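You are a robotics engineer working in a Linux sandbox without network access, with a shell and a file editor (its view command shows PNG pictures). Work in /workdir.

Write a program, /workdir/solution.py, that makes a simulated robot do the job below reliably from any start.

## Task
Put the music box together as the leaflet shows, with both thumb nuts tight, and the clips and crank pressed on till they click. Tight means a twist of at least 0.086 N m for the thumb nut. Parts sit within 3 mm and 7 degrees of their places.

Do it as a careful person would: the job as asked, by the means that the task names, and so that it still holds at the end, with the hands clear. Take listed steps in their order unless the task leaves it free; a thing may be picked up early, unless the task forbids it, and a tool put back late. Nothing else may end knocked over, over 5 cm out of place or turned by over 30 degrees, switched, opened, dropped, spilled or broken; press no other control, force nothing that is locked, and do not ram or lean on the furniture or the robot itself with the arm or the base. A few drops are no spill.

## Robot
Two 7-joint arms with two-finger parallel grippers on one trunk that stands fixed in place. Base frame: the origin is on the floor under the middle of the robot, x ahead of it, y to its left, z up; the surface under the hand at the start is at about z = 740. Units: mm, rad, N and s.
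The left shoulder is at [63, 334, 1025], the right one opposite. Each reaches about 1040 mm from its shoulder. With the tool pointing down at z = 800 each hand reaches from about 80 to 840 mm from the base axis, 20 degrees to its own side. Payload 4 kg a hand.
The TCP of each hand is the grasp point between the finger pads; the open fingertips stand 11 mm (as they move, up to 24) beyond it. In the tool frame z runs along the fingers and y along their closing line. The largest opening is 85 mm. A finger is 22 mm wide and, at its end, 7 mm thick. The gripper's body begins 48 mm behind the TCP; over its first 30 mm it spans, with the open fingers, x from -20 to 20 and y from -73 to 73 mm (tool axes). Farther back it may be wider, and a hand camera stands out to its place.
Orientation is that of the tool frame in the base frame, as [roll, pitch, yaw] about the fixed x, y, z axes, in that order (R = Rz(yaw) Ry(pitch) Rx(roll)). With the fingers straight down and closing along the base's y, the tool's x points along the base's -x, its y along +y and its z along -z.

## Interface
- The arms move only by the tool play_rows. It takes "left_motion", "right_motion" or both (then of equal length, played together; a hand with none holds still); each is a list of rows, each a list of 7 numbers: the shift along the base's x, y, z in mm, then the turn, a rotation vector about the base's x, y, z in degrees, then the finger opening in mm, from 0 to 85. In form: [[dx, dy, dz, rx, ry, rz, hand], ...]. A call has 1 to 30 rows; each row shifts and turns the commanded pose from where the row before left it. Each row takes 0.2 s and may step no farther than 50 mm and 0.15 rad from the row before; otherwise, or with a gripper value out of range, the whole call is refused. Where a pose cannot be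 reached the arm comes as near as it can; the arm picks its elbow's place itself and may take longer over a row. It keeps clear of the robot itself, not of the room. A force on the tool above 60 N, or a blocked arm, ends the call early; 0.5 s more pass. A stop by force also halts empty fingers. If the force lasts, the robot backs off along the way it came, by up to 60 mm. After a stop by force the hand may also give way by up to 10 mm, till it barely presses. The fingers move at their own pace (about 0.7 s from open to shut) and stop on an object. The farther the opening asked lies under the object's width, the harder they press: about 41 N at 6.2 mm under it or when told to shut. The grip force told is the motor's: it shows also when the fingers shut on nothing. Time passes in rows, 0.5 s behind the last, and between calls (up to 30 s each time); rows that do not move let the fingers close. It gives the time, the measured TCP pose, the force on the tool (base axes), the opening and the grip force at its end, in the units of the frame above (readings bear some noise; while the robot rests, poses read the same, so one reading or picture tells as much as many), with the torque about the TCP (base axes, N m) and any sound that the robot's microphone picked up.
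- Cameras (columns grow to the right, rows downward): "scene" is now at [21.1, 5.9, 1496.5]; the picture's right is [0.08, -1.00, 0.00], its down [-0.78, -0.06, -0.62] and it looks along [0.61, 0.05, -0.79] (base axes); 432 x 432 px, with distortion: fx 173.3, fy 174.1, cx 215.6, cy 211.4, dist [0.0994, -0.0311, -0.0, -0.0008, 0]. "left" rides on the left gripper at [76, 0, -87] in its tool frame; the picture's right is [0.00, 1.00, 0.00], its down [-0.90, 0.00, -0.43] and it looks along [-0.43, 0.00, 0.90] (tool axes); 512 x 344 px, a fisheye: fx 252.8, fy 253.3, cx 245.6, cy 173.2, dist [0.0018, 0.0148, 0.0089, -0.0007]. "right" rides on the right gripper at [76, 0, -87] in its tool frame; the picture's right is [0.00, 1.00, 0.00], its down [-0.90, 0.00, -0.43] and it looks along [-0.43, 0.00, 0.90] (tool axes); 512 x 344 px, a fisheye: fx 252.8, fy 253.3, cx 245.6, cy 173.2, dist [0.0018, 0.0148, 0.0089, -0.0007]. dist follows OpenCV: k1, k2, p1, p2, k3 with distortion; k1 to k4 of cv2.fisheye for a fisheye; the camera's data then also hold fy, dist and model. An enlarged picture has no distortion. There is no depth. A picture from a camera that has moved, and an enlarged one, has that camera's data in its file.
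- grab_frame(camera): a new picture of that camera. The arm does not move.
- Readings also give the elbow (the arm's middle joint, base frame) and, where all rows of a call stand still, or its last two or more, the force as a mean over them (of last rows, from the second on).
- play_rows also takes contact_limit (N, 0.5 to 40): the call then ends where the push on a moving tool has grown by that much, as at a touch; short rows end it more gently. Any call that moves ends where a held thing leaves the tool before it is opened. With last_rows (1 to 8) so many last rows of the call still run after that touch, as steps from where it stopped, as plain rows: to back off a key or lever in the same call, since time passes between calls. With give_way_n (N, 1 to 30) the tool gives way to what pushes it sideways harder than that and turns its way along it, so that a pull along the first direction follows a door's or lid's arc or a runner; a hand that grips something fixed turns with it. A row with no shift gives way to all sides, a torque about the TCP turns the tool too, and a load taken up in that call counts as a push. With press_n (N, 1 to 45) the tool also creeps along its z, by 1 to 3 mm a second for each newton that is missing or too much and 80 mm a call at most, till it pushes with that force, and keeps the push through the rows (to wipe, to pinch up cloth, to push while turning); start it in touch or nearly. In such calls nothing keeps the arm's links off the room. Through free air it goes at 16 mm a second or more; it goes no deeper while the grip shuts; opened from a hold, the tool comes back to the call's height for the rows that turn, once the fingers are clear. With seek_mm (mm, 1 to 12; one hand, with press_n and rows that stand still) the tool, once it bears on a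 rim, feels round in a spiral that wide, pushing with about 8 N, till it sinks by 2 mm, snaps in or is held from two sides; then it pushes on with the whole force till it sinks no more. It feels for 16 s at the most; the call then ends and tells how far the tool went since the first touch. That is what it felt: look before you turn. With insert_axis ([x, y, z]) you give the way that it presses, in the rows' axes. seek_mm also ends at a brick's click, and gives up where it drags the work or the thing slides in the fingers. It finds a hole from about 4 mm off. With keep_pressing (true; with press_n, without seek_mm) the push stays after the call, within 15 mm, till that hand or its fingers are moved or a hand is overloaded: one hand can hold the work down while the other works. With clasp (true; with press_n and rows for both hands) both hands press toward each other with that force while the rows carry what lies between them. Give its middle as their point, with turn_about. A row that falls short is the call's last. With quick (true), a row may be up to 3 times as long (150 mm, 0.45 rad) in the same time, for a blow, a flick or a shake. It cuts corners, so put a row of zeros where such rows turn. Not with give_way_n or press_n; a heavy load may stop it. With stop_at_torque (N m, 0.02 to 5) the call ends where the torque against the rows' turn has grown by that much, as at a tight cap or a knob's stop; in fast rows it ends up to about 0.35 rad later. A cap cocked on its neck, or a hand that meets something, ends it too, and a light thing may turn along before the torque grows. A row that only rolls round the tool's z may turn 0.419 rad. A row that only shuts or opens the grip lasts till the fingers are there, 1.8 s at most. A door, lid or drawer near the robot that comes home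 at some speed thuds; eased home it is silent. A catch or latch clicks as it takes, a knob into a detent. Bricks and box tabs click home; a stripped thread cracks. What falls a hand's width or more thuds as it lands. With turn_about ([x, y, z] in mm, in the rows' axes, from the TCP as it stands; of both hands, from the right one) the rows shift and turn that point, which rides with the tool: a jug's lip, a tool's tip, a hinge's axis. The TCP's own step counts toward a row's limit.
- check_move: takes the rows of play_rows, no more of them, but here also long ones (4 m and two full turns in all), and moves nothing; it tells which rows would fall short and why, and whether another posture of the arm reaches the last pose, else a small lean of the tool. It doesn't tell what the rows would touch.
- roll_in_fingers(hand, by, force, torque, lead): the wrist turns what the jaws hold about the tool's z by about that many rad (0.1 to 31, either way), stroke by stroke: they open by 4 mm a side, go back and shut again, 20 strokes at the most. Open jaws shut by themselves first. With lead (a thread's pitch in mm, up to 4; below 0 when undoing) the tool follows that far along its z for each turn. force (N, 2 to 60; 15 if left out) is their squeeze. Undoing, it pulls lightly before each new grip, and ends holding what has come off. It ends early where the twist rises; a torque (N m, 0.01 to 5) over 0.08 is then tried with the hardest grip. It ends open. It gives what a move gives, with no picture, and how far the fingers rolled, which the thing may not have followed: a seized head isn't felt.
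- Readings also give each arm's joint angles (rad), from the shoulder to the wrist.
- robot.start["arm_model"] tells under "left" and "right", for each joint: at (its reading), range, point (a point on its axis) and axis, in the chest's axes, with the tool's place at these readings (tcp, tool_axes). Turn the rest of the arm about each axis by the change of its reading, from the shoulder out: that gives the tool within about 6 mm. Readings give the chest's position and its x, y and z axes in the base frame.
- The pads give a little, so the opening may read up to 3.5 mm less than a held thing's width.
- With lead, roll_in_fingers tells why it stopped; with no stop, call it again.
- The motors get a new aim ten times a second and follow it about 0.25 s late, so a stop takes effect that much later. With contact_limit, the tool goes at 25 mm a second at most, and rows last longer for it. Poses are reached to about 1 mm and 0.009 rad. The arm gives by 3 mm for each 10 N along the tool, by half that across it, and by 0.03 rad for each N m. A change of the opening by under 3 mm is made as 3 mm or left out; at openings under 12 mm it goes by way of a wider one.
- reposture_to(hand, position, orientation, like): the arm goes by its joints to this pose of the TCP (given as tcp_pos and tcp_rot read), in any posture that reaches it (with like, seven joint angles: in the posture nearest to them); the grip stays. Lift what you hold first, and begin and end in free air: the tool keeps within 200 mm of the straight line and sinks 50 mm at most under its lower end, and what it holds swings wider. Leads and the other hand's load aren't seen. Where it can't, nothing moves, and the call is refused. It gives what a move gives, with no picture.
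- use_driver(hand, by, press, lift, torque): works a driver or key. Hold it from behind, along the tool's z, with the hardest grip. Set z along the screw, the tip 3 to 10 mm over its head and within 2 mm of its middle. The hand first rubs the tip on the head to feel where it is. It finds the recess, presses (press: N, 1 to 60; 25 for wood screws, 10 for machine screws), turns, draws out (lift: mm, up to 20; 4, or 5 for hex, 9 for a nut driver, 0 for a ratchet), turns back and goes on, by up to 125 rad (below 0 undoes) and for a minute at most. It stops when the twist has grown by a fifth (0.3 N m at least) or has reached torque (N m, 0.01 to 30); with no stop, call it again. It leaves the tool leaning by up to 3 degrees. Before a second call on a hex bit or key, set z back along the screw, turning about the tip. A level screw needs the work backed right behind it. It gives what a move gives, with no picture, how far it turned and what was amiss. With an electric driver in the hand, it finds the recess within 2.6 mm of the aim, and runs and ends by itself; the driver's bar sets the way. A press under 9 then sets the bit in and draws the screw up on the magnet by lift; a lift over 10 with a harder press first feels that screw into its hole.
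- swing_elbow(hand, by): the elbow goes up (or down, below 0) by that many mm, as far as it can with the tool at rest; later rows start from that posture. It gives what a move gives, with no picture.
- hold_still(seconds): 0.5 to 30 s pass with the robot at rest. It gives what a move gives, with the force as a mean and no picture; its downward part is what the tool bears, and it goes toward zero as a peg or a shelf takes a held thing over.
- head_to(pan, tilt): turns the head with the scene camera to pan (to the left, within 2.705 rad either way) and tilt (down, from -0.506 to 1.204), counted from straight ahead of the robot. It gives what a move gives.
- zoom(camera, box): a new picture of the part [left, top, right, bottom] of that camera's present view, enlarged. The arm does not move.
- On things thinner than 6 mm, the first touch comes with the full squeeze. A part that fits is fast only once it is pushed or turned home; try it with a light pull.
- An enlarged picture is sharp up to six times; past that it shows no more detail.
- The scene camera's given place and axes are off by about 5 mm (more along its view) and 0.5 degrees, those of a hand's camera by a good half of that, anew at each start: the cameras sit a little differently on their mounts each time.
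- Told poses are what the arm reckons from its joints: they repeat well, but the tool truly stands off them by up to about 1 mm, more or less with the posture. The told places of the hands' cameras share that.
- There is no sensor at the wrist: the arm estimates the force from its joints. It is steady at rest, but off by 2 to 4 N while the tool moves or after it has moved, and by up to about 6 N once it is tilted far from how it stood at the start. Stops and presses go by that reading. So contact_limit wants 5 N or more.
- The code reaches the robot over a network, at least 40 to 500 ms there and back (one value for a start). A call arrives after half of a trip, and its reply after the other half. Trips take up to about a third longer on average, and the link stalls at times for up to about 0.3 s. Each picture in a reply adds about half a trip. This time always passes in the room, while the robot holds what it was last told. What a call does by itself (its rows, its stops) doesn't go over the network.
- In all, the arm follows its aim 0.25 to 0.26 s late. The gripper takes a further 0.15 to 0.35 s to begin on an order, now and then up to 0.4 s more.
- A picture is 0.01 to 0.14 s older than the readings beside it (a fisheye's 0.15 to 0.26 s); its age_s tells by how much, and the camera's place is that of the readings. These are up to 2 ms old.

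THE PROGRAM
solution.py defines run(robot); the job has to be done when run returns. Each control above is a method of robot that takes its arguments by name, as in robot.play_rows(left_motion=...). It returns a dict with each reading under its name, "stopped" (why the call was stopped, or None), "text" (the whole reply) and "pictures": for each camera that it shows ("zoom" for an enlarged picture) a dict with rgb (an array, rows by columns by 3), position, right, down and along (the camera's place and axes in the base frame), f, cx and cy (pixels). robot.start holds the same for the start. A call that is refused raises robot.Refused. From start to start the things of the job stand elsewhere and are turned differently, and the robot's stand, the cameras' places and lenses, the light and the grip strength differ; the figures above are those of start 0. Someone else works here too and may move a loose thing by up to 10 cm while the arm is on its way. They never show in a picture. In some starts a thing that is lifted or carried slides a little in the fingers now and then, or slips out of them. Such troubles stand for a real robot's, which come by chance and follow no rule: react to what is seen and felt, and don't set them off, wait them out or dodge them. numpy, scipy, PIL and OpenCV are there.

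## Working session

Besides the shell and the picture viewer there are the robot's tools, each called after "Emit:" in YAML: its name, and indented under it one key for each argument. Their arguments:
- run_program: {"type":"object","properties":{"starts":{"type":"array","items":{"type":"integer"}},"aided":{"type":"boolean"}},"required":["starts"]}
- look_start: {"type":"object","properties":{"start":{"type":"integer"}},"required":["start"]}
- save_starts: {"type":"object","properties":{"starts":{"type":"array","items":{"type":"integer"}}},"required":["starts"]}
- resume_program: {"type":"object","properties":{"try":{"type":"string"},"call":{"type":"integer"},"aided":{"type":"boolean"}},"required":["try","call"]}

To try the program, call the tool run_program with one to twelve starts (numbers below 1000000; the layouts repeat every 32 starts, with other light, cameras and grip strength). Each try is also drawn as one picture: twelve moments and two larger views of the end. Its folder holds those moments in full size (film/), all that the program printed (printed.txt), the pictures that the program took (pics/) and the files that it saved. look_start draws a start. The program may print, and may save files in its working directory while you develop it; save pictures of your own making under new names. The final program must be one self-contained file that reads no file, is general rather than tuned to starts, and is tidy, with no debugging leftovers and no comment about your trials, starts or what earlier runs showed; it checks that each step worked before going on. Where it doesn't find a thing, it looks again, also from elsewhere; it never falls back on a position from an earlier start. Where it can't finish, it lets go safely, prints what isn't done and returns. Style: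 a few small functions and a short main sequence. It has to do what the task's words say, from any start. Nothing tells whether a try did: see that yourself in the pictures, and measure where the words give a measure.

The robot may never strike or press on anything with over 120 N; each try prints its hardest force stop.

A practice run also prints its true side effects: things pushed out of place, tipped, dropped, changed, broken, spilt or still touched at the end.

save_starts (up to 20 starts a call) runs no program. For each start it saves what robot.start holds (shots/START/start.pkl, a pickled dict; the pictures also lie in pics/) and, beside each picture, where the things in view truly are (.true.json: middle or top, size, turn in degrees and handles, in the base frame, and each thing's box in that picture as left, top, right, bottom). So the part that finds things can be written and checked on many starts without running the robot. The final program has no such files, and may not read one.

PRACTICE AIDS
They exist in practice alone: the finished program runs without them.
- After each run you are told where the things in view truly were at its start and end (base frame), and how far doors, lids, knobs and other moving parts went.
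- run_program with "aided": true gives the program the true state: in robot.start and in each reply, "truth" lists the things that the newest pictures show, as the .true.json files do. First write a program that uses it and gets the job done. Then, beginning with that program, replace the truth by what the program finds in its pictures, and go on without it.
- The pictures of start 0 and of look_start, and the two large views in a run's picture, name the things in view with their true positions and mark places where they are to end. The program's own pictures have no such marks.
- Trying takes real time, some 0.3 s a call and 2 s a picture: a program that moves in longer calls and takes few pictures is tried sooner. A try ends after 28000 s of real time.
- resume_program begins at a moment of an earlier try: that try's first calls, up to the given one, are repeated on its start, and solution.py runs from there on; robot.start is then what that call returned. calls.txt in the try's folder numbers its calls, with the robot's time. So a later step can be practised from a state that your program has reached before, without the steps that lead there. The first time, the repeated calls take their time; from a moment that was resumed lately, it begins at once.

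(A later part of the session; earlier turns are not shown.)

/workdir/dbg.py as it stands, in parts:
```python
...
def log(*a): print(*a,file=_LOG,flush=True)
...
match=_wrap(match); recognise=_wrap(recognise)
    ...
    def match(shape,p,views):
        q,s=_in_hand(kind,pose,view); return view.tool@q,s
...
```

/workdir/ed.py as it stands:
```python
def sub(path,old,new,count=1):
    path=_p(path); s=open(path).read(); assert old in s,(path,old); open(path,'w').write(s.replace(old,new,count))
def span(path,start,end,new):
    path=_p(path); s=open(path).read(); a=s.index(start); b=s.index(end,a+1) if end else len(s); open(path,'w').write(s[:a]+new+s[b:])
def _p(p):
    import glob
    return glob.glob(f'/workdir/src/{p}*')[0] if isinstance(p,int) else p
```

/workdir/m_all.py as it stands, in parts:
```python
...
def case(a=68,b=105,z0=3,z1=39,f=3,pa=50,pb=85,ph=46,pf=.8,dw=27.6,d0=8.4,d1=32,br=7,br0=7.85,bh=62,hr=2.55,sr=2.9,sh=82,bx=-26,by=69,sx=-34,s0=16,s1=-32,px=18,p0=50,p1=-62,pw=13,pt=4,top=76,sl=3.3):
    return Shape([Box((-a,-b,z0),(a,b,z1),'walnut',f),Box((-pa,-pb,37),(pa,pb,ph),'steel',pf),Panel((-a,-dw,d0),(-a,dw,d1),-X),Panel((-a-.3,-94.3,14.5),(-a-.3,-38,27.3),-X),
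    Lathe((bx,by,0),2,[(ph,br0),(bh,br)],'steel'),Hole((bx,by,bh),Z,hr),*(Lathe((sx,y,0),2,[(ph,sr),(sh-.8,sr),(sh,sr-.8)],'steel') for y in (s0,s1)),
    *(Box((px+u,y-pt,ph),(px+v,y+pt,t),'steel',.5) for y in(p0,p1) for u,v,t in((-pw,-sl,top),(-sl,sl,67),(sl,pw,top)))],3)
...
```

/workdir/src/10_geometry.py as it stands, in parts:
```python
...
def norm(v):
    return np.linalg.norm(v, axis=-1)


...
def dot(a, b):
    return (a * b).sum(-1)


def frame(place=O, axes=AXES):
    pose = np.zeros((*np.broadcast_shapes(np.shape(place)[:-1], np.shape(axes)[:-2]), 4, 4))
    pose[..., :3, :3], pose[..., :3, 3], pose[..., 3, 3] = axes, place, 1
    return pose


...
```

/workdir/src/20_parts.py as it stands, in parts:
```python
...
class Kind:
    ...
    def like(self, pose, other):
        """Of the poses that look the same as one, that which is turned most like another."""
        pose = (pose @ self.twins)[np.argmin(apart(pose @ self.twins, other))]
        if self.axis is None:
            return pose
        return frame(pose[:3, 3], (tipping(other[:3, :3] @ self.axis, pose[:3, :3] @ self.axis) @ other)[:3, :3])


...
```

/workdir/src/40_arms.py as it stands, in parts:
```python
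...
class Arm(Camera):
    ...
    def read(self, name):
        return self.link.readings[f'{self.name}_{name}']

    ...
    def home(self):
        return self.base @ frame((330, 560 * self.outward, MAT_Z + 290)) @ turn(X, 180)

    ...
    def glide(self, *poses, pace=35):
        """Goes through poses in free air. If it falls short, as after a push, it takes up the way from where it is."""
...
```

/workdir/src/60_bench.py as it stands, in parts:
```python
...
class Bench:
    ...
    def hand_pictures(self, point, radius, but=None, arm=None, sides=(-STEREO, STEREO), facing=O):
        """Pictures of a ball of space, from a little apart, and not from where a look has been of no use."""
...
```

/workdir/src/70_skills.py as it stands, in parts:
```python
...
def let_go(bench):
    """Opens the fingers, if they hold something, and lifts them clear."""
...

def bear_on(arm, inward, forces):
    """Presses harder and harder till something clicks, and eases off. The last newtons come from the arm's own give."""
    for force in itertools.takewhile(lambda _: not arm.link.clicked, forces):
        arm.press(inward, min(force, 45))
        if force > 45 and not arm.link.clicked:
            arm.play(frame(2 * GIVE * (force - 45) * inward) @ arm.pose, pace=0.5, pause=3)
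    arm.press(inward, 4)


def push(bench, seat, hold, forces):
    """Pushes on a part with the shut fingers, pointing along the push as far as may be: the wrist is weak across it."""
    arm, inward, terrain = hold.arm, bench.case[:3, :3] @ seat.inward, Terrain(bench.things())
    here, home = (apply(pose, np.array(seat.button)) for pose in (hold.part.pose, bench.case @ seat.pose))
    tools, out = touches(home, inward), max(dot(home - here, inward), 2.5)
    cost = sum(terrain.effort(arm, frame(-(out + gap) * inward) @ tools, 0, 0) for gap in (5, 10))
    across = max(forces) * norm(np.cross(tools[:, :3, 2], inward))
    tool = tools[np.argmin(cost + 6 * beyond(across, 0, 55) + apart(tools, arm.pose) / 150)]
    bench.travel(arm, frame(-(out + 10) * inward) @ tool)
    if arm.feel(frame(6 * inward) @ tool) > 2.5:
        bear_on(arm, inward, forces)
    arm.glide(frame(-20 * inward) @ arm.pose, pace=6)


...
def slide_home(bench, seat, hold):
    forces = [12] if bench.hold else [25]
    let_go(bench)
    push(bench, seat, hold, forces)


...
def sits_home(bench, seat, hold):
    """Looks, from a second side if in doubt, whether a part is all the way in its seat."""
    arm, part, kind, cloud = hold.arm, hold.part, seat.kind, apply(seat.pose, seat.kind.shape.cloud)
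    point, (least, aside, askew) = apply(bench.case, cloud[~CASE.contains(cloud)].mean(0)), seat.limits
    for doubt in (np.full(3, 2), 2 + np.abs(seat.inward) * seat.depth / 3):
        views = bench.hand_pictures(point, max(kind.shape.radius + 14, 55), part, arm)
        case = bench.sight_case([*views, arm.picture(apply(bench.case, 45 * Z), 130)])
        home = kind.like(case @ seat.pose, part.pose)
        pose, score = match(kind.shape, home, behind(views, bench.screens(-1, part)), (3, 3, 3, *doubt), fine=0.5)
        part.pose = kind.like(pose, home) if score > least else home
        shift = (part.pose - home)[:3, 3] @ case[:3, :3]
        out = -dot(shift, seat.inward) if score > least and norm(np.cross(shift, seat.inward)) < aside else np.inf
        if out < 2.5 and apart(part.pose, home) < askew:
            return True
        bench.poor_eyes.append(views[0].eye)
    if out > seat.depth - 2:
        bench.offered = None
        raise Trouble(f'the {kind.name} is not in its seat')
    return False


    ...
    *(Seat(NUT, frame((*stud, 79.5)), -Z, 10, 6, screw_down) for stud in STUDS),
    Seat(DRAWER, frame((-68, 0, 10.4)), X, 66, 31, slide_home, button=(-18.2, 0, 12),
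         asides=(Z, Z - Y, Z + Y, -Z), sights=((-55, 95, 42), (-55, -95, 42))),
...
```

View /workdir/v/a.png

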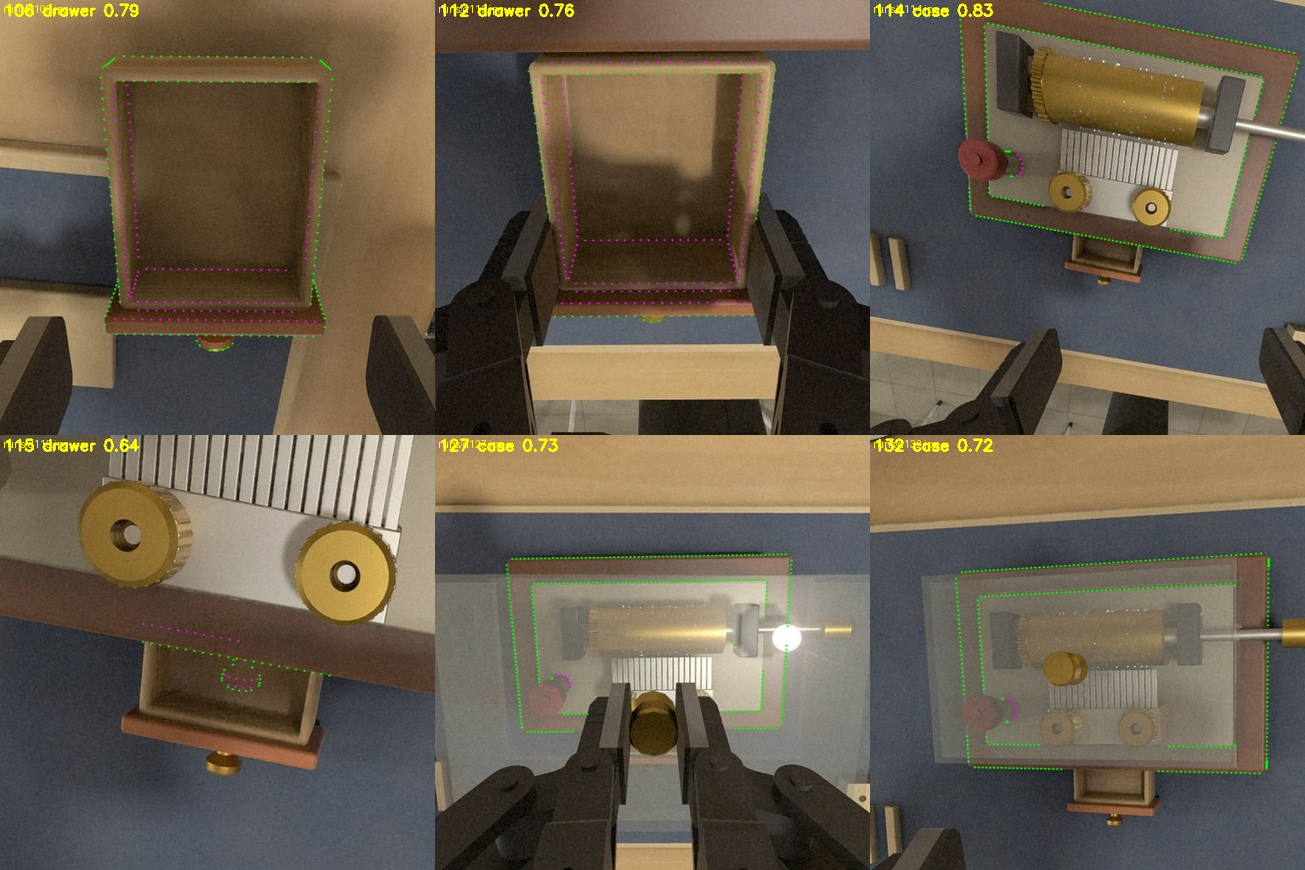

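```bash
cd /workdir && for f in runs/0{42,46,49}_*/log.txt runs/021_*/log.txt; do [ -f $f ] || continue; echo "== $(echo $f | cut -c6-17)"; awk '/===== fill trinket/{p=1} /===== fill crank/{p=0} p' $f | grep -B2 "'press_n': 12" | sed "s/ g0.*//" | cut -c5-100 | tr '\n' '|'; echo; done | head -60; ls runs | cut -c1-3 | sort | uniq -c | tr '\n' ' '
```

```text
== 046_start100
r play n22 d[47.83 -0.52  0.02] -> [-105.65    2.42   42.3 ] F[-2.2  0.3 -0.2]|r play n4 d[ 4.53 -1.12  1.02] -> [-105.15    2.12   42.6 ] F[-6.7  2.5 -1.2]|r play n7 d[0. 0. 0.] -> [-104.55    2.01   42.8 ] F[-11.    2.2  -0.1]|
== 046_start101
r play n21 d[45.81 -0.91 -0.59] -> [-130.65    0.08   45.11] F[ 0.4 -1.5  1.6]|r play n15 d[31.81 -1.41 -1.79] -> [-130.65    0.08   45.01] F[-0.2 -0.4  0.6]|r play n7 d[0. 0. 0.] -> [-122.35    1.27   47.41] F[-10.9  -3.1   7.2]|
== 046_start102
l play n11 d[-58.55   0.33 -40.37] -> [-141.62    0.65   42.7 ] F[ 0.7 -0.6 -1.6]|l play n21 d[45.57 -0.04  0.63] -> [-99.22   0.75  42.6 ] F[-5.6 -0.6 -0.5]|l play n7 d[0. 0. 0.] -> [-98.72   0.75  42.7 ] F[-11.1   0.3   1.5]|
== 046_start103
r play n21 d[45.37 -3.86  0.39] -> [-100.34    0.05   42.94] F[-3.2 -0.1 -0.9]|r play n4 d[ 4.27 -1.56  0.39] -> [-100.01   -0.22   42.94] F[-8.2  1.9 -1.4]|r play n7 d[0. 0. 0.] -> [-99.72  -0.09  42.94] F[-11.3   1.6  -0.1]|
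== 046_start104
r play n21 d[47.4   2.4  -0.19] -> [-101.     -0.22   42.62] F[-1.7  0.2  2. ]|r play n4 d[4.5  0.7  0.71] -> [-100.6    -0.14   42.72] F[-7.3 -1.2  2.9]|r play n7 d[0. 0. 0.] -> [-100.29    0.05   42.82] F[-11.5  -1.5   4.9]|
== 046_start105
r play n21 d[47.03  1.   -0.11] -> [-101.99    0.04   43.04] F[-5.7 -0.3  1.3]|r play n4 d[ 4.63 -0.4   0.29] -> [-101.59    0.03   43.14] F[-10.6  -0.6   2. ]|r play n7 d[0. 0. 0.] -> [-101.39    0.03   43.44] F[-12.2  -1.    2.5]|
== 046_start106
r play n6 d[-58.09  -0.31 -40.16] -> [-139.68   -0.95   43.39] F[ 0.2 -0.5  0.8]|r play n20 d[44.49  2.56 -0.06] -> [-99.25  -1.28  42.79] F[-5.6 -0.4  1.8]|r play n7 d[0. 0. 0.] -> [-98.74  -1.2   42.79] F[-11.9  -1.6   3.8]|
== 046_start107
r play n21 d[46.83 -3.53 -0.33] -> [-101.51   -1.71   43.05] F[-2.1  1.2  2.2]|r play n4 d[ 4.13 -0.83  0.27] -> [-101.05   -1.27   43.15] F[-7.8  1.1  2.7]|r play n7 d[0. 0. 0.] -> [-100.67   -1.03   43.15] F[-12.2   0.3   4.7]|
== 046_start114
r play n21 d[45.82  1.34 -0.19] -> [-101.75    2.27   43.32] F[-1.7 -1.2  1.6]|r play n4 d[ 4.82 -0.96  0.01] -> [-101.37    1.66   42.92] F[-7.1 -1.5  0.6]|r play n7 d[0. 0. 0.] -> [-101.07    1.65   42.92] F[-11.5  -1.9   2.2]|
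== 046_start121
r play n9 d[-58.63  -6.75 -39.88] -> [-141.9    -1.     43.81] F[-0.8 -0.4  0.9]|r play n20 d[44.58  4.31 -0.48] -> [-100.69   -1.81   43.71] F[-7.3 -1.   2.7]|r play n7 d[0. 0. 0.] -> [-100.27   -1.65   43.71] F[-11.   -2.3   3.8]|
== 046_start98/
r play n21 d[46.24 -0.52 -0.74] -> [-103.67    1.81   42.87] F[-3.  -1.   0.1]|r play n4 d[ 4.24 -0.92  0.46] -> [-103.17    1.92   43.17] F[-8.6 -1.5  1.2]|r play n7 d[0. 0. 0.] -> [-102.97    1.83   43.17] F[-11.6  -1.5   2.7]|
== 046_start99/

== 049_start108
r play n21 d[46.48 -0.93 -0.18] -> [-120.02    1.57   46.41] F[0.5 0.2 3.8]|r play n12 d[23.38 -0.53 -3.08] -> [-118.92    1.89   46.61] F[0.  0.  3.6]|r play n7 d[0. 0. 0.] -> [-115.13    2.74   46.71] F[-10.9  -0.8   8.7]|
== 049_start109
r play n10 d[-58.24   3.25 -40.32] -> [-144.47    0.01   42.74] F[-1.6  2.1 -2. ]|r play n21 d[45.82 -2.84  0.58] -> [-102.55    1.29   42.94] F[-4.9  0.9  0.7]|r play n7 d[0. 0. 0.] -> [-102.06    1.52   42.84] F[-12.3  -0.8   2.6]|
== 049_start110
r play n21 d[45.06 -1.17 -0.2 ] -> [-99.97   0.02  42.52] F[-0.9 -0.3  1.5]|r play n4 d[4.86 0.13 0.8 ] -> [-99.78   0.32  42.22] F[-1.2 -1.4  1.9]|r play n7 d[0. 0. 0.] -> [-98.99   0.65  42.02] F[-11.8  -1.    5.6]|
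== 049_start111
r play n21 d[46.56  1.14  0.2 ] -> [-99.85  -1.6   42.13] F[-1.   1.5  0.1]|r play n4 d[ 4.26 -0.96  1.2 ] -> [-99.65  -1.71  42.63] F[-6.5  1.7  0.6]|r play n7 d[0. 0. 0.] -> [-99.15  -1.71  42.83] F[-11.8   0.6   2. ]|
== 049_start112
r play n21 d[45.4  -1.63  0.17] -> [-105.23    1.47   42.25] F[-1.7  0.9 -0.3]|r play n4 d[ 4.6  -0.73  1.07] -> [-104.92    1.38   42.25] F[-6.   1.7 -1.1]|r play n7 d[0. 0. 0.] -> [-104.23    1.71   42.35] F[-11.7   0.6   0.8]|
== 049_start113
r play n6 d[-57.26  -6.41 -39.72] -> [-142.53   -1.5    43.55] F[ 1.4 -0.6  0.9]|r play n21 d[45.6   5.58 -0.22] -> [-100.64   -0.63   43.15] F[-5.4 -2.2  1. ]|r play n7 d[0. 0. 0.] -> [-100.23   -0.57   43.05] F[-11.3  -4.3   3.6]|
== 049_start115
r play n21 d[45.78  4.48 -0.07] -> [-102.33    0.62   42.5 ] F[-2.5 -0.5  1.1]|r play n4 d[4.58 0.78 0.83] -> [-102.03    0.59   42.5 ] F[-7.7 -2.7  2.7]|r play n7 d[0. 0. 0.] -> [-101.62    0.76   42.4 ] F[-11.3  -3.6   4.3]|
== 049_start116
r play n21 d[46.24 -0.61  0.27] -> [-101.51    2.19   42.55] F[-2.8  0.1 -0.1]|r play n4 d[ 4.24 -1.61  0.77] -> [-101.21    2.     42.45] F[-8.3  3.5  0.3]|r play n7 d[0. 0. 0.] -> [-100.8     1.81   42.85] F[-11.5   3.9   1.3]|
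== 049_start120
r play n21 d[45.72  0.16 -0.09] -> [-106.21   -6.09   42.3 ] F[-2.8  2.8  1.5]|r play n4 d[ 4.12 -0.14  1.01] -> [-106.12   -5.98   42.4 ] F[-4.   2.2  1.6]|r play n7 d[0. 0. 0.] -> [-105.52   -5.86   42.3 ] F[-11.4   1.7   3.5]|
== 049_start131
r play n21 d[46.36 -1.81 -0.54] -> [-100.06    0.03   43.46] F[-3.6 -0.3 -1.1]|r play n4 d[ 4.36  0.39 -0.14] -> [-99.68   0.44  42.76] F[-8.7 -1.1  1.2]|r play n7 d[0. 0. 0.] -> [-99.38   0.55  42.76] F[-11.8  -1.4   1.7]|
== 049_start153
r play n21 d[45.14  4.95  0.31] -> [-103.08   -1.35   43.01] F[0.3 1.5 0.5]|r play n4 d[ 4.44 -0.35  0.31] -> [-102.87   -1.27   43.01] F[-0.5  2.2  0.4]|r play n7 d[0. 0. 0.] -> [-102.03   -0.85   43.01] F[-11.9  -2.6   4.5]|
== 049_start99/
r play n21 d[47.11 -2.81 -0.53] -> [-101.81    5.23   42.55] F[-3.7 -0.2  1.1]|r play n5 d[ 5.01 -1.01  0.77] -> [-101.71    5.24   42.55] F[-3.5 -0.6  1.9]|r play n7 d[0. 0. 0.] -> [-101.23    5.85   42.25] F[-12.7  -1.3   4.7]|
== 021_start38/
l play n21 d[46.61  0.41  0.37] -> [-101.08    1.25   39.12] F[-2.  -0.5 -1.6]|l play n5 d[6.21 0.31 1.07] -> [-100.98    1.25   39.22] F[-4.2  0.1 -0.8]|l play n7 d[0. 0. 0.] -> [-100.18    1.05   39.62] F[-11.9   1.1   2.3]|
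== 021_start39/
r play n21 d[46.62 -3.25  0.09] -> [-106.35   -3.56   40.09] F[-2.4  0.1 -0.2]|r play n5 d[ 6.32 -0.15  0.09] -> [-106.37   -3.36   40.19] F[-3.3 -0.5  0. ]|r play n7 d[0. 0. 0.] -> [-105.87   -3.32   40.09] F[-11.7   0.4   1.4]|
== 021_start41/
r play n21 d[46.87 -0.01 -0.15] -> [-102.59    0.13   40.23] F[-1.2 -0.1  0.1]|r play n5 d[ 6.37 -0.41 -0.05] -> [-102.29    0.22   40.23] F[-2.  -0.5  0.6]|r play n7 d[0. 0. 0.] -> [-101.49    0.31   40.43] F[-11.3  -1.8   3.9]|
== 021_start42/
r play n21 d[47.3   3.08  0.03] -> [-100.04    1.32   40.25] F[-3.3 -0.5  1.4]|r play n5 d[ 6.2  -1.32 -0.07] -> [-100.05    1.12   40.15] F[-3.7 -0.8  1.1]|r play n7 d[0. 0. 0.] -> [-99.24   1.38  40.05] F[-11.9  -2.2   4.6]|
== 021_start43/
r play n21 d[46.71 -3.55 -0.67] -> [-102.38    1.51   40.06] F[-1.6 -1.3 -0.6]|r play n5 d[ 6.01 -0.85  0.13] -> [-102.28    1.62   40.26] F[-2.6 -1.5  0.3]|r play n7 d[0. 0. 0.] -> [-101.52    2.08   40.26] F[-12.8  -2.6   3.3]|
== 021_start45/
r play n21 d[47.01 -3.6  -0.62] -> [-100.66    0.79   39.6 ] F[-2.3 -1.4  0.6]|r play n5 d[ 7.01 -1.    0.58] -> [-100.58    1.1    39.6 ] F[-3.7 -1.9  0.5]|r play n7 d[0. 0. 0.] -> [-99.72   1.56  39.4 ] F[-12.6  -1.8   3.6]|
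      1 002       1 003       1 004       1 005       1 006       3 007      11 008       1 009       1 010       1 011       2 012       1 013       6 014       8 015      10 016      12 017       1 018       1 019      12 020      12 021       1 022       1 023       1 024       1 025       1 026       1 027       1 028      12 029      12 032       1 033       4 034       2 035      12 036      12 037       1 038       1 039       1 040       1 041      12 042       1 043       1 044       1 045      12 046      12 049 
```

```bash
cd /workdir && cat src/30_vision.py
```

```text
# ---------------------------------------------------------------- pictures

def screened(screens, points, eye):
    """Which points are hidden from an eye by any of some (shape, pose, margin)."""
    hidden = np.zeros(len(points), bool)
    for shape, pose, margin in screens:
        hidden |= shape.hides(apply(inv(pose), points), apply(inv(pose), eye), margin)
    return hidden


def tones_of(rgb):
    """For each pixel, the logarithms of brightness, red over green and green over blue."""
    return np.log(cv2.GaussianBlur(np.float32(rgb), (0, 0), 0.7) + 8) @ np.array([[1 / 3, 1, 0], [1 / 3, -1, 1], [1 / 3, 0, -1]])


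def bluest_tone(rgb):
    """The tone of the bluest thing of some size in a picture."""
    tones = tones_of(rgb)
    return np.median(tones[tones[..., 2] <= np.quantile(tones[..., 2], 0.08)], 0)


class View:
    """An enlarged picture with the pose of its camera, and the tone in which that camera usually sees the mat."""

    def __init__(self, picture, usual_mat=None):
        axes = Rotation.from_matrix(np.column_stack([picture[k] for k in ('right', 'down', 'along')])).as_matrix()
        self.pose = frame(picture['position'], axes)
        self.f, self.centre = picture['f'], np.array([picture['cx'], picture['cy']])
        self.rgb, self.usual_mat = np.asarray(picture['rgb'], np.float32), usual_mat
        self.size = np.array(self.rgb.shape[1::-1])
        self.screens = []
        self.slopes = {}

    @property
    def eye(self):
        return self.pose[:3, 3]

    def within(self, pose):
        """The same view in the frame of a pose."""
        view = copy.copy(self)
        view.pose, view.screens = inv(pose) @ self.pose, [(shape, inv(pose) @ at, margin) for shape, at, margin in self.screens]
        return view

    def flatten(self, local):
        return self.centre + self.f * local[..., :2] / np.maximum(local[..., 2:], 1)

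    def project(self, points):
        return self.flatten((points - self.eye) @ self.pose[:3, :3])

    def rays(self, pixels):
        flat = (np.asarray(pixels) - self.centre) / self.f
        return unit(flat @ self.pose[:3, :2].T + self.pose[:3, 2])

    def at_height(self, pixels, height):
        rays = self.rays(pixels)
        return self.eye + rays * ((height - self.eye[2]) / np.minimum(rays[..., 2:], -1e-3))

    def scale(self, point):
        """Pixels to a millimetre at a point."""
        return self.f / max(dot(point - self.eye, self.pose[:3, 2]), 1)

    def shows(self, points):
        """Which points are in the picture and not behind the things listed as its screens."""
        pixels = self.project(points)
        return ((pixels > 3) & (pixels < self.size - 4)).all(-1) & ~screened(self.screens, points, self.eye)

    @cached_property
    def colours(self):
        """For each pixel, one bit for each of the colours that it may be."""
        tones = tones_of(self.rgb)
        mat = (np.abs(tones - self.usual_mat) < (0.7, 0.1, 0.12)).all(-1)
        tones -= np.median(tones[mat], 0) if mat.mean() > 0.02 else self.usual_mat
        return sum(cv2.inRange(tones, *np.array(ends, float)) & 1 << bit for bit, ends in enumerate(COLOURS.values()))

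    def slope(self, blur):
        """Gradients of brightness and, counting more since shadows leave it alone, of hue."""
        if blur not in self.slopes:
            tones = cv2.GaussianBlur((self.rgb + 20) ** 1.5, (0, 0), blur)
            gain = 0.11 * (blur + 0.5) / cv2.dilate(tones, np.ones((6 * blur + 1,) * 2))
            mix = np.array([[0.33, 1.2, 0.8], [0.34, -1.2, 0.8], [0.33, 0, -1.6]], np.float32)
            self.slopes[blur] = [cv2.Sobel(tones, -1, *order) * gain @ mix for order in ((1, 0), (0, 1))]
        return self.slopes[blur]

    def ridges(self, blur, faint):
        """Edge directions at twice their angle, about 1 long on an edge and fading beside it."""
        if (blur, faint) not in self.slopes:
            across, down = self.slope(1)
            ridges = np.dstack([dot(down, down) - dot(across, across), -2 * dot(across, down)])
            ridges /= cv2.dilate(norm(ridges), np.ones((5, 5)))[..., None] + faint ** 2
            self.slopes[blur, faint] = cv2.GaussianBlur(ridges, (0, 0), blur) * np.hypot(blur / 1.2, 1)
        return self.slopes[blur, faint]

    def nearest_edges(self, pixels, normals, reach, faint):
        """How far along each normal the likeliest edge lies, and how clear it is (0 to 1)."""
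        steps = np.linspace(-reach, reach, 2 * int(min(reach, 14)) + 3)
        where = (pixels[:, None] + steps[:, None] * normals[:, None]).astype(np.float32)
        across, down = (cv2.remap(g, where, None, cv2.INTER_LINEAR) for g in self.slope(2 if reach > 14 else 1))
        nx, ny = normals.T[:, :, None, None]
        strength = np.maximum(norm(across * nx + down * ny) - norm(down * nx - across * ny), 0)
        before, here, after = strength[:, :-2], strength[:, 1:-1], strength[:, 2:]
        clear = here ** 2 / (here ** 2 + faint ** 2) * (here >= before) * (here > after)
        best = np.arange(len(pixels)), np.argmax(clear * here ** 0.5 * np.exp(-1.5 * (steps[1:-1] / reach) ** 2), 1)
        lean = (before - after)[best] / np.minimum(2 * (before - 2 * here + after)[best], -1e-9)
        return steps[1:-1][best[1]] + np.clip(lean, -1, 1) * (steps[1] - steps[0]), clear[best]


def behind(views, screens):
    """The same views, with more things known to be in the way."""
    views = [copy.copy(view) for view in views]
    for view in views:
        view.screens = view.screens + screens
    return views


def edge_errors(shape, pose, view, reach):
    """For the edge points in sight: the points, their pixels to a mm of movement, errors in pixels, weights, clarity."""
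    points, tangents, weights = shape.outline(apply(inv(pose), view.eye))
    points, tangents = apply(pose, points), tangents @ pose[:3, :3].T
    shown = view.shows(points)
    if shown.sum() < 3:
        return None
    points, tangents, weights = points[shown], tangents[shown], weights[shown]
    pixels = view.project(points)
    along = view.project(points + 0.1 * tangents) - pixels
    normals = unit(along)[:, ::-1] * (1, -1)
    rates = np.stack([dot(view.project(points + 0.1 * axis) - pixels, normals) * 10 for axis in AXES], 1)
    errors, clear = view.nearest_edges(pixels, normals, reach, shape.faint)
    return points, rates, errors, weights * np.minimum(10 * norm(along) / norm(rates), 1), clear


def fit(shape, pose, views, reaches=(4, 4, 3, 2, 1.5, 1, 1, 0.7, 0.7), doubt=(20, 20, 20, 15, 15, 15)):
    """Moves a pose till the shape's edges lie on those in the pictures; also gives the share of edges that do.

    doubt tells how far off the first pose may be: in degrees about the axes, and in mm along them.
    """
    first, shifts = pose, np.zeros((len(views), 3))
    slack = np.r_[np.radians(doubt[:3]), doubt[3:], np.full(shifts.size, 0.4 if len(views) > 1 else 0.01)]
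    for reach in reaches:
        middle, normal = apply(pose, shape.middle), np.diag(slack ** -2.0)
        pull = normal @ np.r_[twist_between(pose, first, middle), -shifts.ravel()]
        matched, total = 0.0, 1e-9
        for i, view in enumerate(views):
            scale = view.scale(middle)
            pixels = max(reach * scale, 2.5)
            found = edge_errors(shape, frame(shifts[i]) @ pose, view, pixels)
            if found is None:
                continue
            points, rates, errors, weights, clear = found
            rows = np.zeros((len(points), len(pull)))
            rows[:, :3], rows[:, 3:6], rows[:, 6 + 3 * i:9 + 3 * i] = np.cross(points - middle, rates), rates, rates
            trust = weights * clear / (errors ** 2 + (0.3 * pixels) ** 2) / 4
            normal += rows.T @ (rows * trust[:, None])
            pull += rows.T @ (errors * trust)
            matched += np.sum(weights * clear * np.exp(-0.5 * (errors / max(1.0, shape.rough * scale)) ** 2))
            total += weights.sum()
        step = np.linalg.solve(normal, pull)
        pose, shifts = nudged(pose, step[:6], middle), shifts + step[6:].reshape(-1, 3)
    return pose, matched / total


def likeness(shape, poses, view, blur, colour=None):
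    """How well each of many poses explains a picture, from 0 to 1: by its edges and, if one is named, by colour."""
    def at(image, pixels):
        return cv2.remap(image, pixels, None, cv2.INTER_NEAREST)

    def rate(poses):
        sights = np.einsum('nji,nj->ni', poses[:, :3, :3], view.eye - apply(poses, shape.middle))
        used, which = np.unique(np.argmax(sights @ SIGHTS.T, 1), return_inverse=True)
        points, colours = (np.array(column)[which] for column in zip(*map(shape.aspect, used)))
        local = apply((inv(view.pose) @ poses).astype(np.float32), points.astype(np.float32))
        edges, ahead, beside, skin = np.split(view.flatten(local).astype(np.float32), 4, 1)
        (dx, dy), (even, odd) = np.moveaxis(ahead - edges, -1, 0), np.moveaxis(at(ridges, edges), -1, 0)
        score = np.clip((even * (dx * dx - dy * dy) + odd * 2 * dx * dy) / (dx * dx + dy * dy + 1e-9), 0, 1)
        if colour:
            spilt = at(view.colours, beside) >> list(COLOURS).index(colour) & 1
            score = 0.55 * score + 0.45 * (at(view.colours, skin) >> colours & 1) - 0.45 * spilt
        return score.mean(1)

    ridges = view.ridges(round(max(blur * view.scale(apply(poses[0], shape.middle)), 1)), shape.faint)
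    return np.concatenate([rate(some) for some in np.array_split(poses, len(poses) // 500 + 1)])


def search(shape, poses, views, steps, blurs, colour=None):
    """Lets the likeliest of many poses climb by ever smaller random steps (degrees and mm); gives those that end best."""
    def rate(poses, blur):
        return sum(likeness(shape, poses, view, blur, colour) for view in views) / len(views)

    poses = poses[np.argsort(-rate(poses, blurs[0]))]
    for stage, blur in enumerate(blurs):
        poses = np.repeat(poses[:int(52 * 0.5 ** stage) + 8], 30, 0)
        twists = RANDOM.normal(size=(len(poses), 6)) * np.r_[np.radians(steps[:3]), steps[3:]] * 0.7 ** stage
        twists[::30] = 0
        poses = nudged(poses, twists, apply(poses, shape.middle))
        scores = rate(poses, blur).reshape(-1, 30)
        order = np.argsort(-scores.max(1))
        poses = poses[30 * order + scores.argmax(1)[order]]
    return poses


def best(finds):
    """The one of some (pose, score) with the highest score."""
    return max(finds, key=lambda find: find[1], default=(None, 0))


def merit(shape, views, find):
    """Ranks (pose, score) of one shape so that each further edge that a pose explains counts for it."""
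    (pose, score), length = find, 0
    for eye in (apply(inv(pose), view.eye) for view in views):
        points, tangents, weights = shape.outline(eye)
        length += weights @ norm(np.cross(tangents, unit(points - eye)))
    return score ** 2 * length


def match(shape, pose, views, doubt, colour=None, fine=0.7):
    """Finds a shape near a pose that may be off by so many degrees about, and mm along, the axes."""
    def rank(find):
        return merit(shape, views, find) * 0.985 ** norm(twist_between(pose, find[0], middle) / usual) ** 2

    doubt, middle = np.array(doubt, float), apply(pose, shape.middle)
    usual, blurs = np.r_[np.radians(doubt[:3]), doubt[3:]], np.geomspace(max(doubt[3:].max() / 2.5, fine), fine * 0.7, 6)
    guesses = search(shape, nudged(pose, RANDOM.normal(size=(2500, 6)) * usual, middle), views, doubt / 3, blurs, colour)
    finds = [fit(shape, guess, views, fine * np.array([4, 3, 2, 2, 1.5, 1, 1]), doubt) for guess in (pose, *guesses[:5])]
    return max(finds, key=rank)


def resting(shape, up):
    """The pose in which a shape lies on the plane z = 0, its middle over the origin, with one of its directions up."""
    pose = tipping(up, Z) @ frame(-shape.middle)
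    return frame(-Z * apply(pose, shape.cloud)[:, 2].min()) @ pose


def scattered(shape, up, count=1200):
    """Such poses turned at random, and leaning a little."""
    rest, leans = resting(shape, up), np.c_[RANDOM.normal(size=(count, 2)) * 3 / shape.radius, np.zeros((count, 4))]
    return turn(Z, RANDOM.uniform(0, 360, count)) @ nudged(rest, leans, apply(rest, shape.middle))


def patches(view, colour, area):
    """The pixels of each patch of a colour that shows, unscreened, over a level area between two corners."""
    mask = cv2.morphologyEx(view.colours >> list(COLOURS).index(colour) & 1, cv2.MORPH_OPEN, np.ones((3, 3)))
    pixels = np.argwhere(mask)[:, ::-1]
    places = view.at_height(pixels, area[0][2] + 10)
    pixels = pixels[view.shows(places) & ((places > area[0]) & (places < area[1]))[:, :2].all(1)]
    labels = cv2.connectedComponents(cv2.dilate(mask, np.ones((3, 3))))[1][pixels[:, 1], pixels[:, 0]]
    return [pixels[labels == label] for label in np.unique(labels)]


def spot(shape, colour, ups, view, area):
    """Yields a pose and a score for each patch of a shape's colour in a picture, and each way that it may lie."""
    tinted = shape.tinted(colour)
    face, step = np.sort(np.ptp(tinted, axis=0))[1:].prod(), max(1.5, shape.radius / 40)
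    steps = np.r_[np.array([60, 60, 100]) * step / shape.radius, step, step, 0.3]
    for pixels, up in itertools.product(patches(view, colour, area), ups):
        if 0.06 < len(pixels) / view.scale(view.at_height(pixels.mean(0), area[0][2])) ** 2 / face < 4:
            poses = frame(Z * area[0][2]) @ scattered(shape, up)
            middles, aims = apply(poses, tinted.mean(0)), RANDOM.choice(pixels, (3, len(poses))).mean(0)
            poses = frame(view.at_height(aims, middles[:, 2:]) - middles) @ poses
            pose = search(shape, poses, [view], steps, step * np.array([1.5, 1.2, 0.9, 0.7]), colour)[0]
            pose, score = fit(shape, pose, [view], step * np.array([2, 2, 1.5, 1, 1]), 5 * steps)
            yield pose, 0.3 * score + 0.7 * likeness(shape, pose[None], view, 0, colour)[0]


def credit(kind, pose, views):
    """How far a part's pose can be believed, whatever its edges say: it has to show, in its colours, above the board."""
    shape, middle = kind.shape, apply(pose, kind.shape.middle)
    if middle[2] < -8 or BOARD.contains(middle):
        return 0
    return np.mean([min(view.shows(apply(pose, shape.outline(apply(inv(pose), view.eye))[0])).mean() / 0.7, 1)
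                    * (0.5 + likeness(shape, pose[None], view, 0.5, kind.colour)[0]) for view in views])


def recognise(kind, pose, views):
    """The pose and score of a part that lies near a pose, whichever way it is turned."""
    def rank(find):
        return merit(shape, views, find) * credit(kind, find[0], views) ** 2

    shape, ups, step = kind.shape, kind.rests + kind.ups, max(1.5, kind.shape.radius / 40)
    steps = np.r_[np.ones(3) * 90 * step / shape.radius, np.ones(3) * step]
    area = apply(pose, shape.cloud).min(0) + np.array([(-150, -150, 0), (250, 250, 0)])
    spotted, _ = best(spot(shape, kind.colour, ups, views[0], area))
    finds = [match(shape, guess, views, np.r_[steps[:3], 4, 4, 8], kind.colour) for guess in (pose, spotted) if guess is not None]
    for doubt, coarse in (((5, 5, 8), 1.4), ((2.5, 2.5, 5), 1)):
        for turns in [scattered(shape, up, 3000) for up in ups] + [frame(axes=Rotation.random(6000, RANDOM).as_matrix())]:
            middles = apply(pose, shape.middle) + RANDOM.normal(size=(len(turns), 3)) * doubt
            guesses = search(shape, frame(middles - apply(turns, shape.middle)) @ turns, views, coarse * steps,
                             coarse * step * np.array([1.5, 1.1, 0.8, 0.6, 0.4]), kind.colour)
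            finds += [fit(shape, guess, views, (3, 2, 2, 1.5, 1, 0.7, 0.7)) for guess in guesses[:2]]
        pose, _ = max(finds, key=rank)
    centre = frame(shape.tinted(kind.colour).mean(0))
    flips = centre @ flipped(spins(2)) @ inv(centre)
    pose, score = max(finds + [match(shape, guess, views, steps, kind.colour) for guess in pose @ flips], key=rank)
    return pose, score * min(credit(kind, pose, views), 1)


def in_hand(kind, pose, view):
    """The pose and score, in the tool's frame, of a held part that may have slid between the pads or, if round, rolled."""
    def rank(find):
        aside = dot(apply(find[0], pinch) - apply(pose, pinch), Y)
        likelihood = 1.25 if find is still else 0.9 ** aside ** 2
        return likelihood * min(merit(shape, [view], (at, find[1])) for at in (find[0], pose))

    shape, roll = kind.shape, 8 if kind in (CRANK, COVER) else 2.5
    pinch = min((np.array(middle) for middle, _, _ in kind.pinches), key=lambda middle: norm(apply(pose, middle) - 12 * Z))
    still = fit(shape, pose, [view], (1.5, 1.5, 1, 0.7, 0.5, 0.4, 0.4), (1.5, 2, 1.5, 0.6, 0.6, 0.6))
    slid = [match(shape, pose, [view], (roll, turned, roll, way, roll / 3, way), fine=0.4) for turned, way in ((6, 2), (16, 5))]
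    found, score = max(still, *slid, key=rank)
    return kind.like(found, pose), score


def slot_clarity(cover, view):
    """How clearly both sides of the slot show where they would be if the cover had this pose."""
    wall = SLOT + np.stack(np.meshgrid(spread(-8, 8, 0.25), 0, spread(-13, 15, 0.25)), -1)[0]
    tones = np.log(cv2.remap(view.rgb, view.project(apply(cover, wall)).astype(np.float32), None, cv2.INTER_LINEAR) + 8)
    steps = norm(np.median(np.gradient(cv2.GaussianBlur(tones, (0, 0), 3), axis=0), axis=1))
    return steps.reshape(2, -1)[:, 8:-8].max(1).min()
```

```bash
cd /workdir && cat > m_home.py <<'EOF'
# results of the sits_home fits
import re,glob,sys,numpy as np
R={}
for f in sorted(glob.glob('runs/*/log.txt')):
    if int(f[5:8])<int(sys.argv[1]): continue
    L=open(f).read().split('\n')
    for i,l in enumerate(L):
        m=re.match(r'  d(\d+) match (\w+) ([\d.]+) at \[(.*?)\] moved \[(.*?)\] \[(.*?)\]',l)
        if m and m[2] not in('case','other') and 'match case' in L[i-1]:
            R.setdefault(m[2],[]).append((f[5:-8].replace('_start','/')+'d'+m[1],float(m[3]),np.array(m[5].split(),float),np.array(m[6].split(),float),L[i+1][:5]))
np.set_printoptions(precision=1,suppress=True)
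for k,v in R.items():
    ax={'drawer':0,'crank':1}.get(k,2); ok=[x for x in v if x[4] in('=====',) or k=='cover']
    d=np.array([x[2][ax] for x in ok]); s=np.array([x[1] for x in ok])
    if len(ok): print(k,len(v),'accepted',len(ok),'along',np.sort(d)[[0,1,2,-3,-2,-1]] if len(d)>3 else d,'scores',np.sort(s)[:5].tolist(),'aside',np.sort([np.linalg.norm(np.delete(x[2],ax)) for x in ok])[-3:])
    for x in v:
        if not any(x is y for y in ok): print('    ',k,*x)
EOF
python3 m_home.py 20
```

```text
cylinder 54 accepted 48 along [-1.4 -1.3 -1.2  0.8  0.9  0.9] scores [0.64, 0.65, 0.65, 0.66, 0.66] aside [1.2 1.3 1.4]
     cylinder 020/34d32 0.74 [ 0.3 -0.6  8. ] [-4.9  0.   0.7] 131 l
     cylinder 020/34d34 0.73 [-0.3 -0.4  7.8] [-4.7 -0.  -0.2] 136 l
     cylinder 021/45d30 0.7 [ 0.3 -0.8  7.1] [-5.1 -0.  -0.8] 112 l
     cylinder 021/45d32 0.7 [-0.1 -0.2  6.4] [-4.3 -0.  -0.8] 117 l
     cylinder 021/66d32 0.7 [-0.1 -1.4  7.5] [-4.6 -0.  -0.3] 132 l
     cylinder 021/66d34 0.65 [-0.1 -0.7  5.1] [-2.6 -0.  -0.1] 137 l
     clip 020/17d43 0.82 [-0.  -0.1  1.1] [-3.2 -0.7  0.4] 200 l
     clip 020/17d53 0.83 [0.  0.3 0.7] [-1.2  0.2  0. ] 255 r
     clip 020/19d69 0.86 [0.3 0.  2.5] [-2.6 -0.  -0.2] 247 r
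     clip 020/19d71 0.94 [-0.  -0.   1.6] [-0.3 -0.6 -0.1] 252 r
     clip 020/35d82 0.84 [ 0.2  7.3 -0.4] [-4.6  0.   0.3] 294 r
     clip 020/35d84 0.85 [ 0.3  7.8 -1.1] [-5.4 -0.4  0.1] TROUB
     clip 020/37d66 0.87 [0.1 0.2 0.9] [-0.3  0.1 -1.7] 281 r
     clip 020/40d67 0.88 [ 0.3 -0.1  0.5] [-0.8  0.3 -0.3] 272 r
     clip 020/48d41 0.89 [0.1 0.1 0.9] [-0.7  0.3  0.5] 161 l
     clip 020/50d40 0.87 [ 0.  -0.5  1.1] [-0.1  0.3  0.2] 162 l
     clip 021/39d55 0.89 [-0.4 -0.1  0.9] [-0.3  0.  -0.2] 218 r
     clip 021/43d60 0.84 [ 0.2  3.  -0.8] [ 0.5 -0.2  0.8] 223 r
     clip 021/43d62 0.81 [-0.1  2.9  0.2] [-2.1  0.   0.7] TROUB
     clip 021/43d76 0.8 [ 1.   0.  -0.7] [ 0.1 -0.4 -0.2] 285 r
     clip 021/45d54 0.79 [ 0.3 -2.7 -0.2] [-1.9  0.2 -0.7] 200 l
     clip 021/45d56 0.79 [-0.5 -3.  -2.1] [-1.7  2.9 -0.8] TROUB
     clip 021/49d49 0.86 [0.2 0.1 1.6] [-0.9  0.3 -0.4] 207 r
     clip 021/66d56 0.8 [-0.1 -3.3  0.1] [-2.8  0.2 -2. ] 220 l
     clip 021/66d58 0.83 [ 0.3 -3.5 -0.3] [ 0.3  1.  -2. ] TROUB
     clip 021/82d57 0.87 [-0.5  0.2  0.8] [-0.2 -0.1  1.2] 215 r
     clip 046/106d40 0.88 [-0.   0.5  0.6] [ 0.6 -0.   0.9] 155 l
     clip 046/99d50 0.84 [-0.3  3.2 -0.7] [-2.   0.8  2.9] 201 l
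     clip 046/99d52 0.88 [-0.1  3.4 -0.5] [-0.6  0.5  3. ] TROUB
     clip 049/110d42 0.77 [-0.3 -3.4 -2.3] [-1.8  3.  -1.3] 158 l
     clip 049/110d44 0.83 [ 0.1 -2.8 -1.7] [ 0.7  0.9 -0.5] TROUB
     clip 049/110d56 0.82 [0.7 0.  0.6] [0.1 0.1 0.1] 217 r
     clip 049/111d51 0.82 [-0.   6.6 -0. ] [-4.8  0.1  2.4] 196 l
     clip 049/111d53 0.85 [ 0.4  6.3 -0.8] [-5.2  0.3  2.1] TROUB
flywheel 48 accepted 48 along [-0.9 -0.9 -0.8  0.4  0.5  0.6] scores [0.83, 0.84, 0.84, 0.84, 0.85] aside [0.6 0.7 0.7]
block 52 accepted 48 along [-0.8 -0.6 -0.5  0.8  0.9  1.3] scores [0.79, 0.79, 0.79, 0.8, 0.82] aside [0.8 0.9 0.9]
     block 021/47d70 0.75 [0.8 0.4 0.1] [-0.3 -5.2  0.4] 241 l
     block 046/99d90 0.86 [-0.5 -0.1 -0.2] [-0.8  5.5  0.1] 343 l
     block 049/109d80 0.78 [1.3 0.5 0.4] [-0.5 -5.7  0.5] 276 l
     block 049/99d75 0.81 [-0.4 -0.5  0.2] [-0.9  5.3  0.1] 270 l
comb 51 accepted 48 along [-1.4 -1.3 -1.2 -0.1 -0.   0.1] scores [0.72, 0.73, 0.73, 0.73, 0.73] aside [1.1 1.1 1.1]
     comb 021/42d81 0.79 [-0.4 -0.4  3.1] [-3.9 -1.1 -0.6] 274 r
     comb 021/42d83 0.75 [-0.3  0.1  2.4] [-4.3 -0.3 -0.5] 279 r
     comb 049/153d83 0.79 [ 0.4 -0.2 -0.6] [ 0.3 -3.3  0.1] 292 l
nut 93 accepted 93 along [-0.7 -0.5 -0.5  1.1  1.1  2.2] scores [0.81, 0.81, 0.82, 0.82, 0.83] aside [0.9 1.  1. ]
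drawer 48 accepted 46 along [-0.6 -0.5 -0.5  0.8  0.8  6.7] scores [0.64, 0.67, 0.7, 0.71, 0.71] aside [2.  2.3 3.6]
     drawer 046/101d126 0.37 [ 1.1 -4.2  4.2] [ 1.  -5.9  0.3] 460 r
     drawer 046/101d128 0.82 [-31.3  -0.3  -1.7] [ 0.  -2.6  0. ] 465 r
cover 46 accepted 46 along [-0.5 -0.5 -0.4  0.8  1.   1.5] scores [0.61, 0.8, 0.8, 0.82, 0.82] aside [1.5 1.6 1.6]
     crank 020/44d124 0.82 [-0.6 -0.9 -2.2] [ 6.7  0.1 -0.1] 463 r
     crank 020/44d126 0.85 [-0.5 -0.6 -2.2] [ 6.7 -0.1  0.1] 468 r
     crank 021/42d172 0.8 [ 1.7 -1.4 -2.3] [ 5.8 -0.1  2.9] 630 r
     crank 021/42d174 0.85 [ 1.4 -1.2 -0.7] [5.4 0.2 3.4] 636 r
     crank 021/45d156 0.82 [ 1.5 -1.4 -3.1] [ 7.1 -0.6  0.1] 573 r
     crank 021/45d158 0.8 [-0.6 -0.7 -3. ] [ 6.5 -1.1 -0.7] 578 r
     crank 021/45d160 0.8 [ 1.2 -1.2 -1.4] [4.9 1.1 3.8] 607 r
     crank 021/45d162 0.82 [ 0.7 -0.4 -2.2] [4.8 0.5 3.1] 612 r
     crank 021/51d127 0.35 [-4.4  6.4 -1.7] [ 0.3 -3.3  0.1] 460 r
     crank 021/51d129 0.34 [ 4.5 22.4  1.7] [ 2.5  2.7 -0.8] TROUB
     crank 021/66d156 0.83 [ 1.4 -1.  -1.8] [6.7 0.6 1.3] 579 r
     crank 021/66d158 0.83 [ 1.2 -0.6 -1.9] [6.2 0.4 1.6] 584 r
     crank 049/112d128 0.35 [5.2 5.2 2. ] [-3.9 -2.9 -0. ] 490 r
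     crank 049/112d130 0.36 [ 5.6 20.8  1.2] [ 3.1 -3.9  1.7] TROUB
```

```bash
cd /workdir && python3 - <<'EOF'
from ed import *
sub(70,'''    """Pushes on a part with the shut fingers, pointing along the push as far as may be: the wrist is weak across it."""
''','''    """Pushes on a part with the shut fingers, and tells by how much they stop short of where they would if it were home.

    They point along the push as far as may be, since the wrist is weak across it.
    """
''')
sub(70,'''        bear_on(arm, inward, forces)
    arm.glide(frame(-20 * inward) @ arm.pose, pace=6)
''','''        bear_on(arm, inward, forces)
    short = dot((tool - arm.pose)[:3, 3], inward)
    arm.glide(frame(-20 * inward) @ arm.pose, pace=6)
    return short
''')
sub(70,'''    forces = [12] if bench.hold else [25]
    let_go(bench)
    push(bench, seat, hold, forces)
''','''    """Lets the drawer go and pushes it shut, harder if it sticks."""
    let_go(bench)
    hold.fast = any(push(bench, seat, hold, [force]) < 2 for force in (12, 25))
''')
sub(70,"button=(-18.2, 0, 12)","button=(-18.2, 0, 9.5)")
sub(70,'''    for doubt in (np.full(3, 2), 2 + np.abs(seat.inward) * seat.depth / 3):
        views = bench.hand_pictures(point, max(kind.shape.radius + 14, 55), part, arm)
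''','''    for doubt in (np.full(3, 2), 2 + np.abs(seat.inward) * seat.depth / 3):
        views = bench.hand_pictures(point, max(kind.shape.radius + 14, 55), part, arm, facing=-seat.inward * X)
''')
sub(70,'''        part.pose = kind.like(pose, home) if score > least else home
        shift = (part.pose - home)[:3, 3] @ case[:3, :3]
        out = -dot(shift, seat.inward) if score > least and norm(np.cross(shift, seat.inward)) < aside else np.inf
''','''        pose = kind.like(pose, home)
        shift = (pose - home)[:3, 3] @ case[:3, :3]
        seen = score > least and dot(shift, seat.inward) < 3.5
        part.pose = pose if seen else home
        out = -dot(shift, seat.inward) if seen and norm(np.cross(shift, seat.inward)) < aside else np.inf
''')
EOF
awk 'length>130' src/*.py
for r in 111 110 116 153 112; do echo "=== $r"; grep -n 'TROUBLE\|over 60\|above\|thud' runs/049_start$r/log.txt | cut -c1-220; done
```

```text
=== 111
195:TROUBLE the bearing clip is not in its seat
=== 110
156:TROUBLE the bearing clip is not in its seat
406:TROUBLE the left arm was stopped in row 14 (left hand): the held thing left the tool; the commanded pose is now the measured one
430:TROUBLE the right arm was stopped in row 9 (right hand): the held thing left the tool; the commanded pose is now the measured one
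=== 116
207:TROUBLE the bearing clip does not go in
429:TROUBLE the fingers missed the thumb nut
=== 153
334:TROUBLE the thumb nut is no longer where it was
429:TROUBLE the case is not to be seen
=== 112
494:TROUBLE the crank is not in its seat
```

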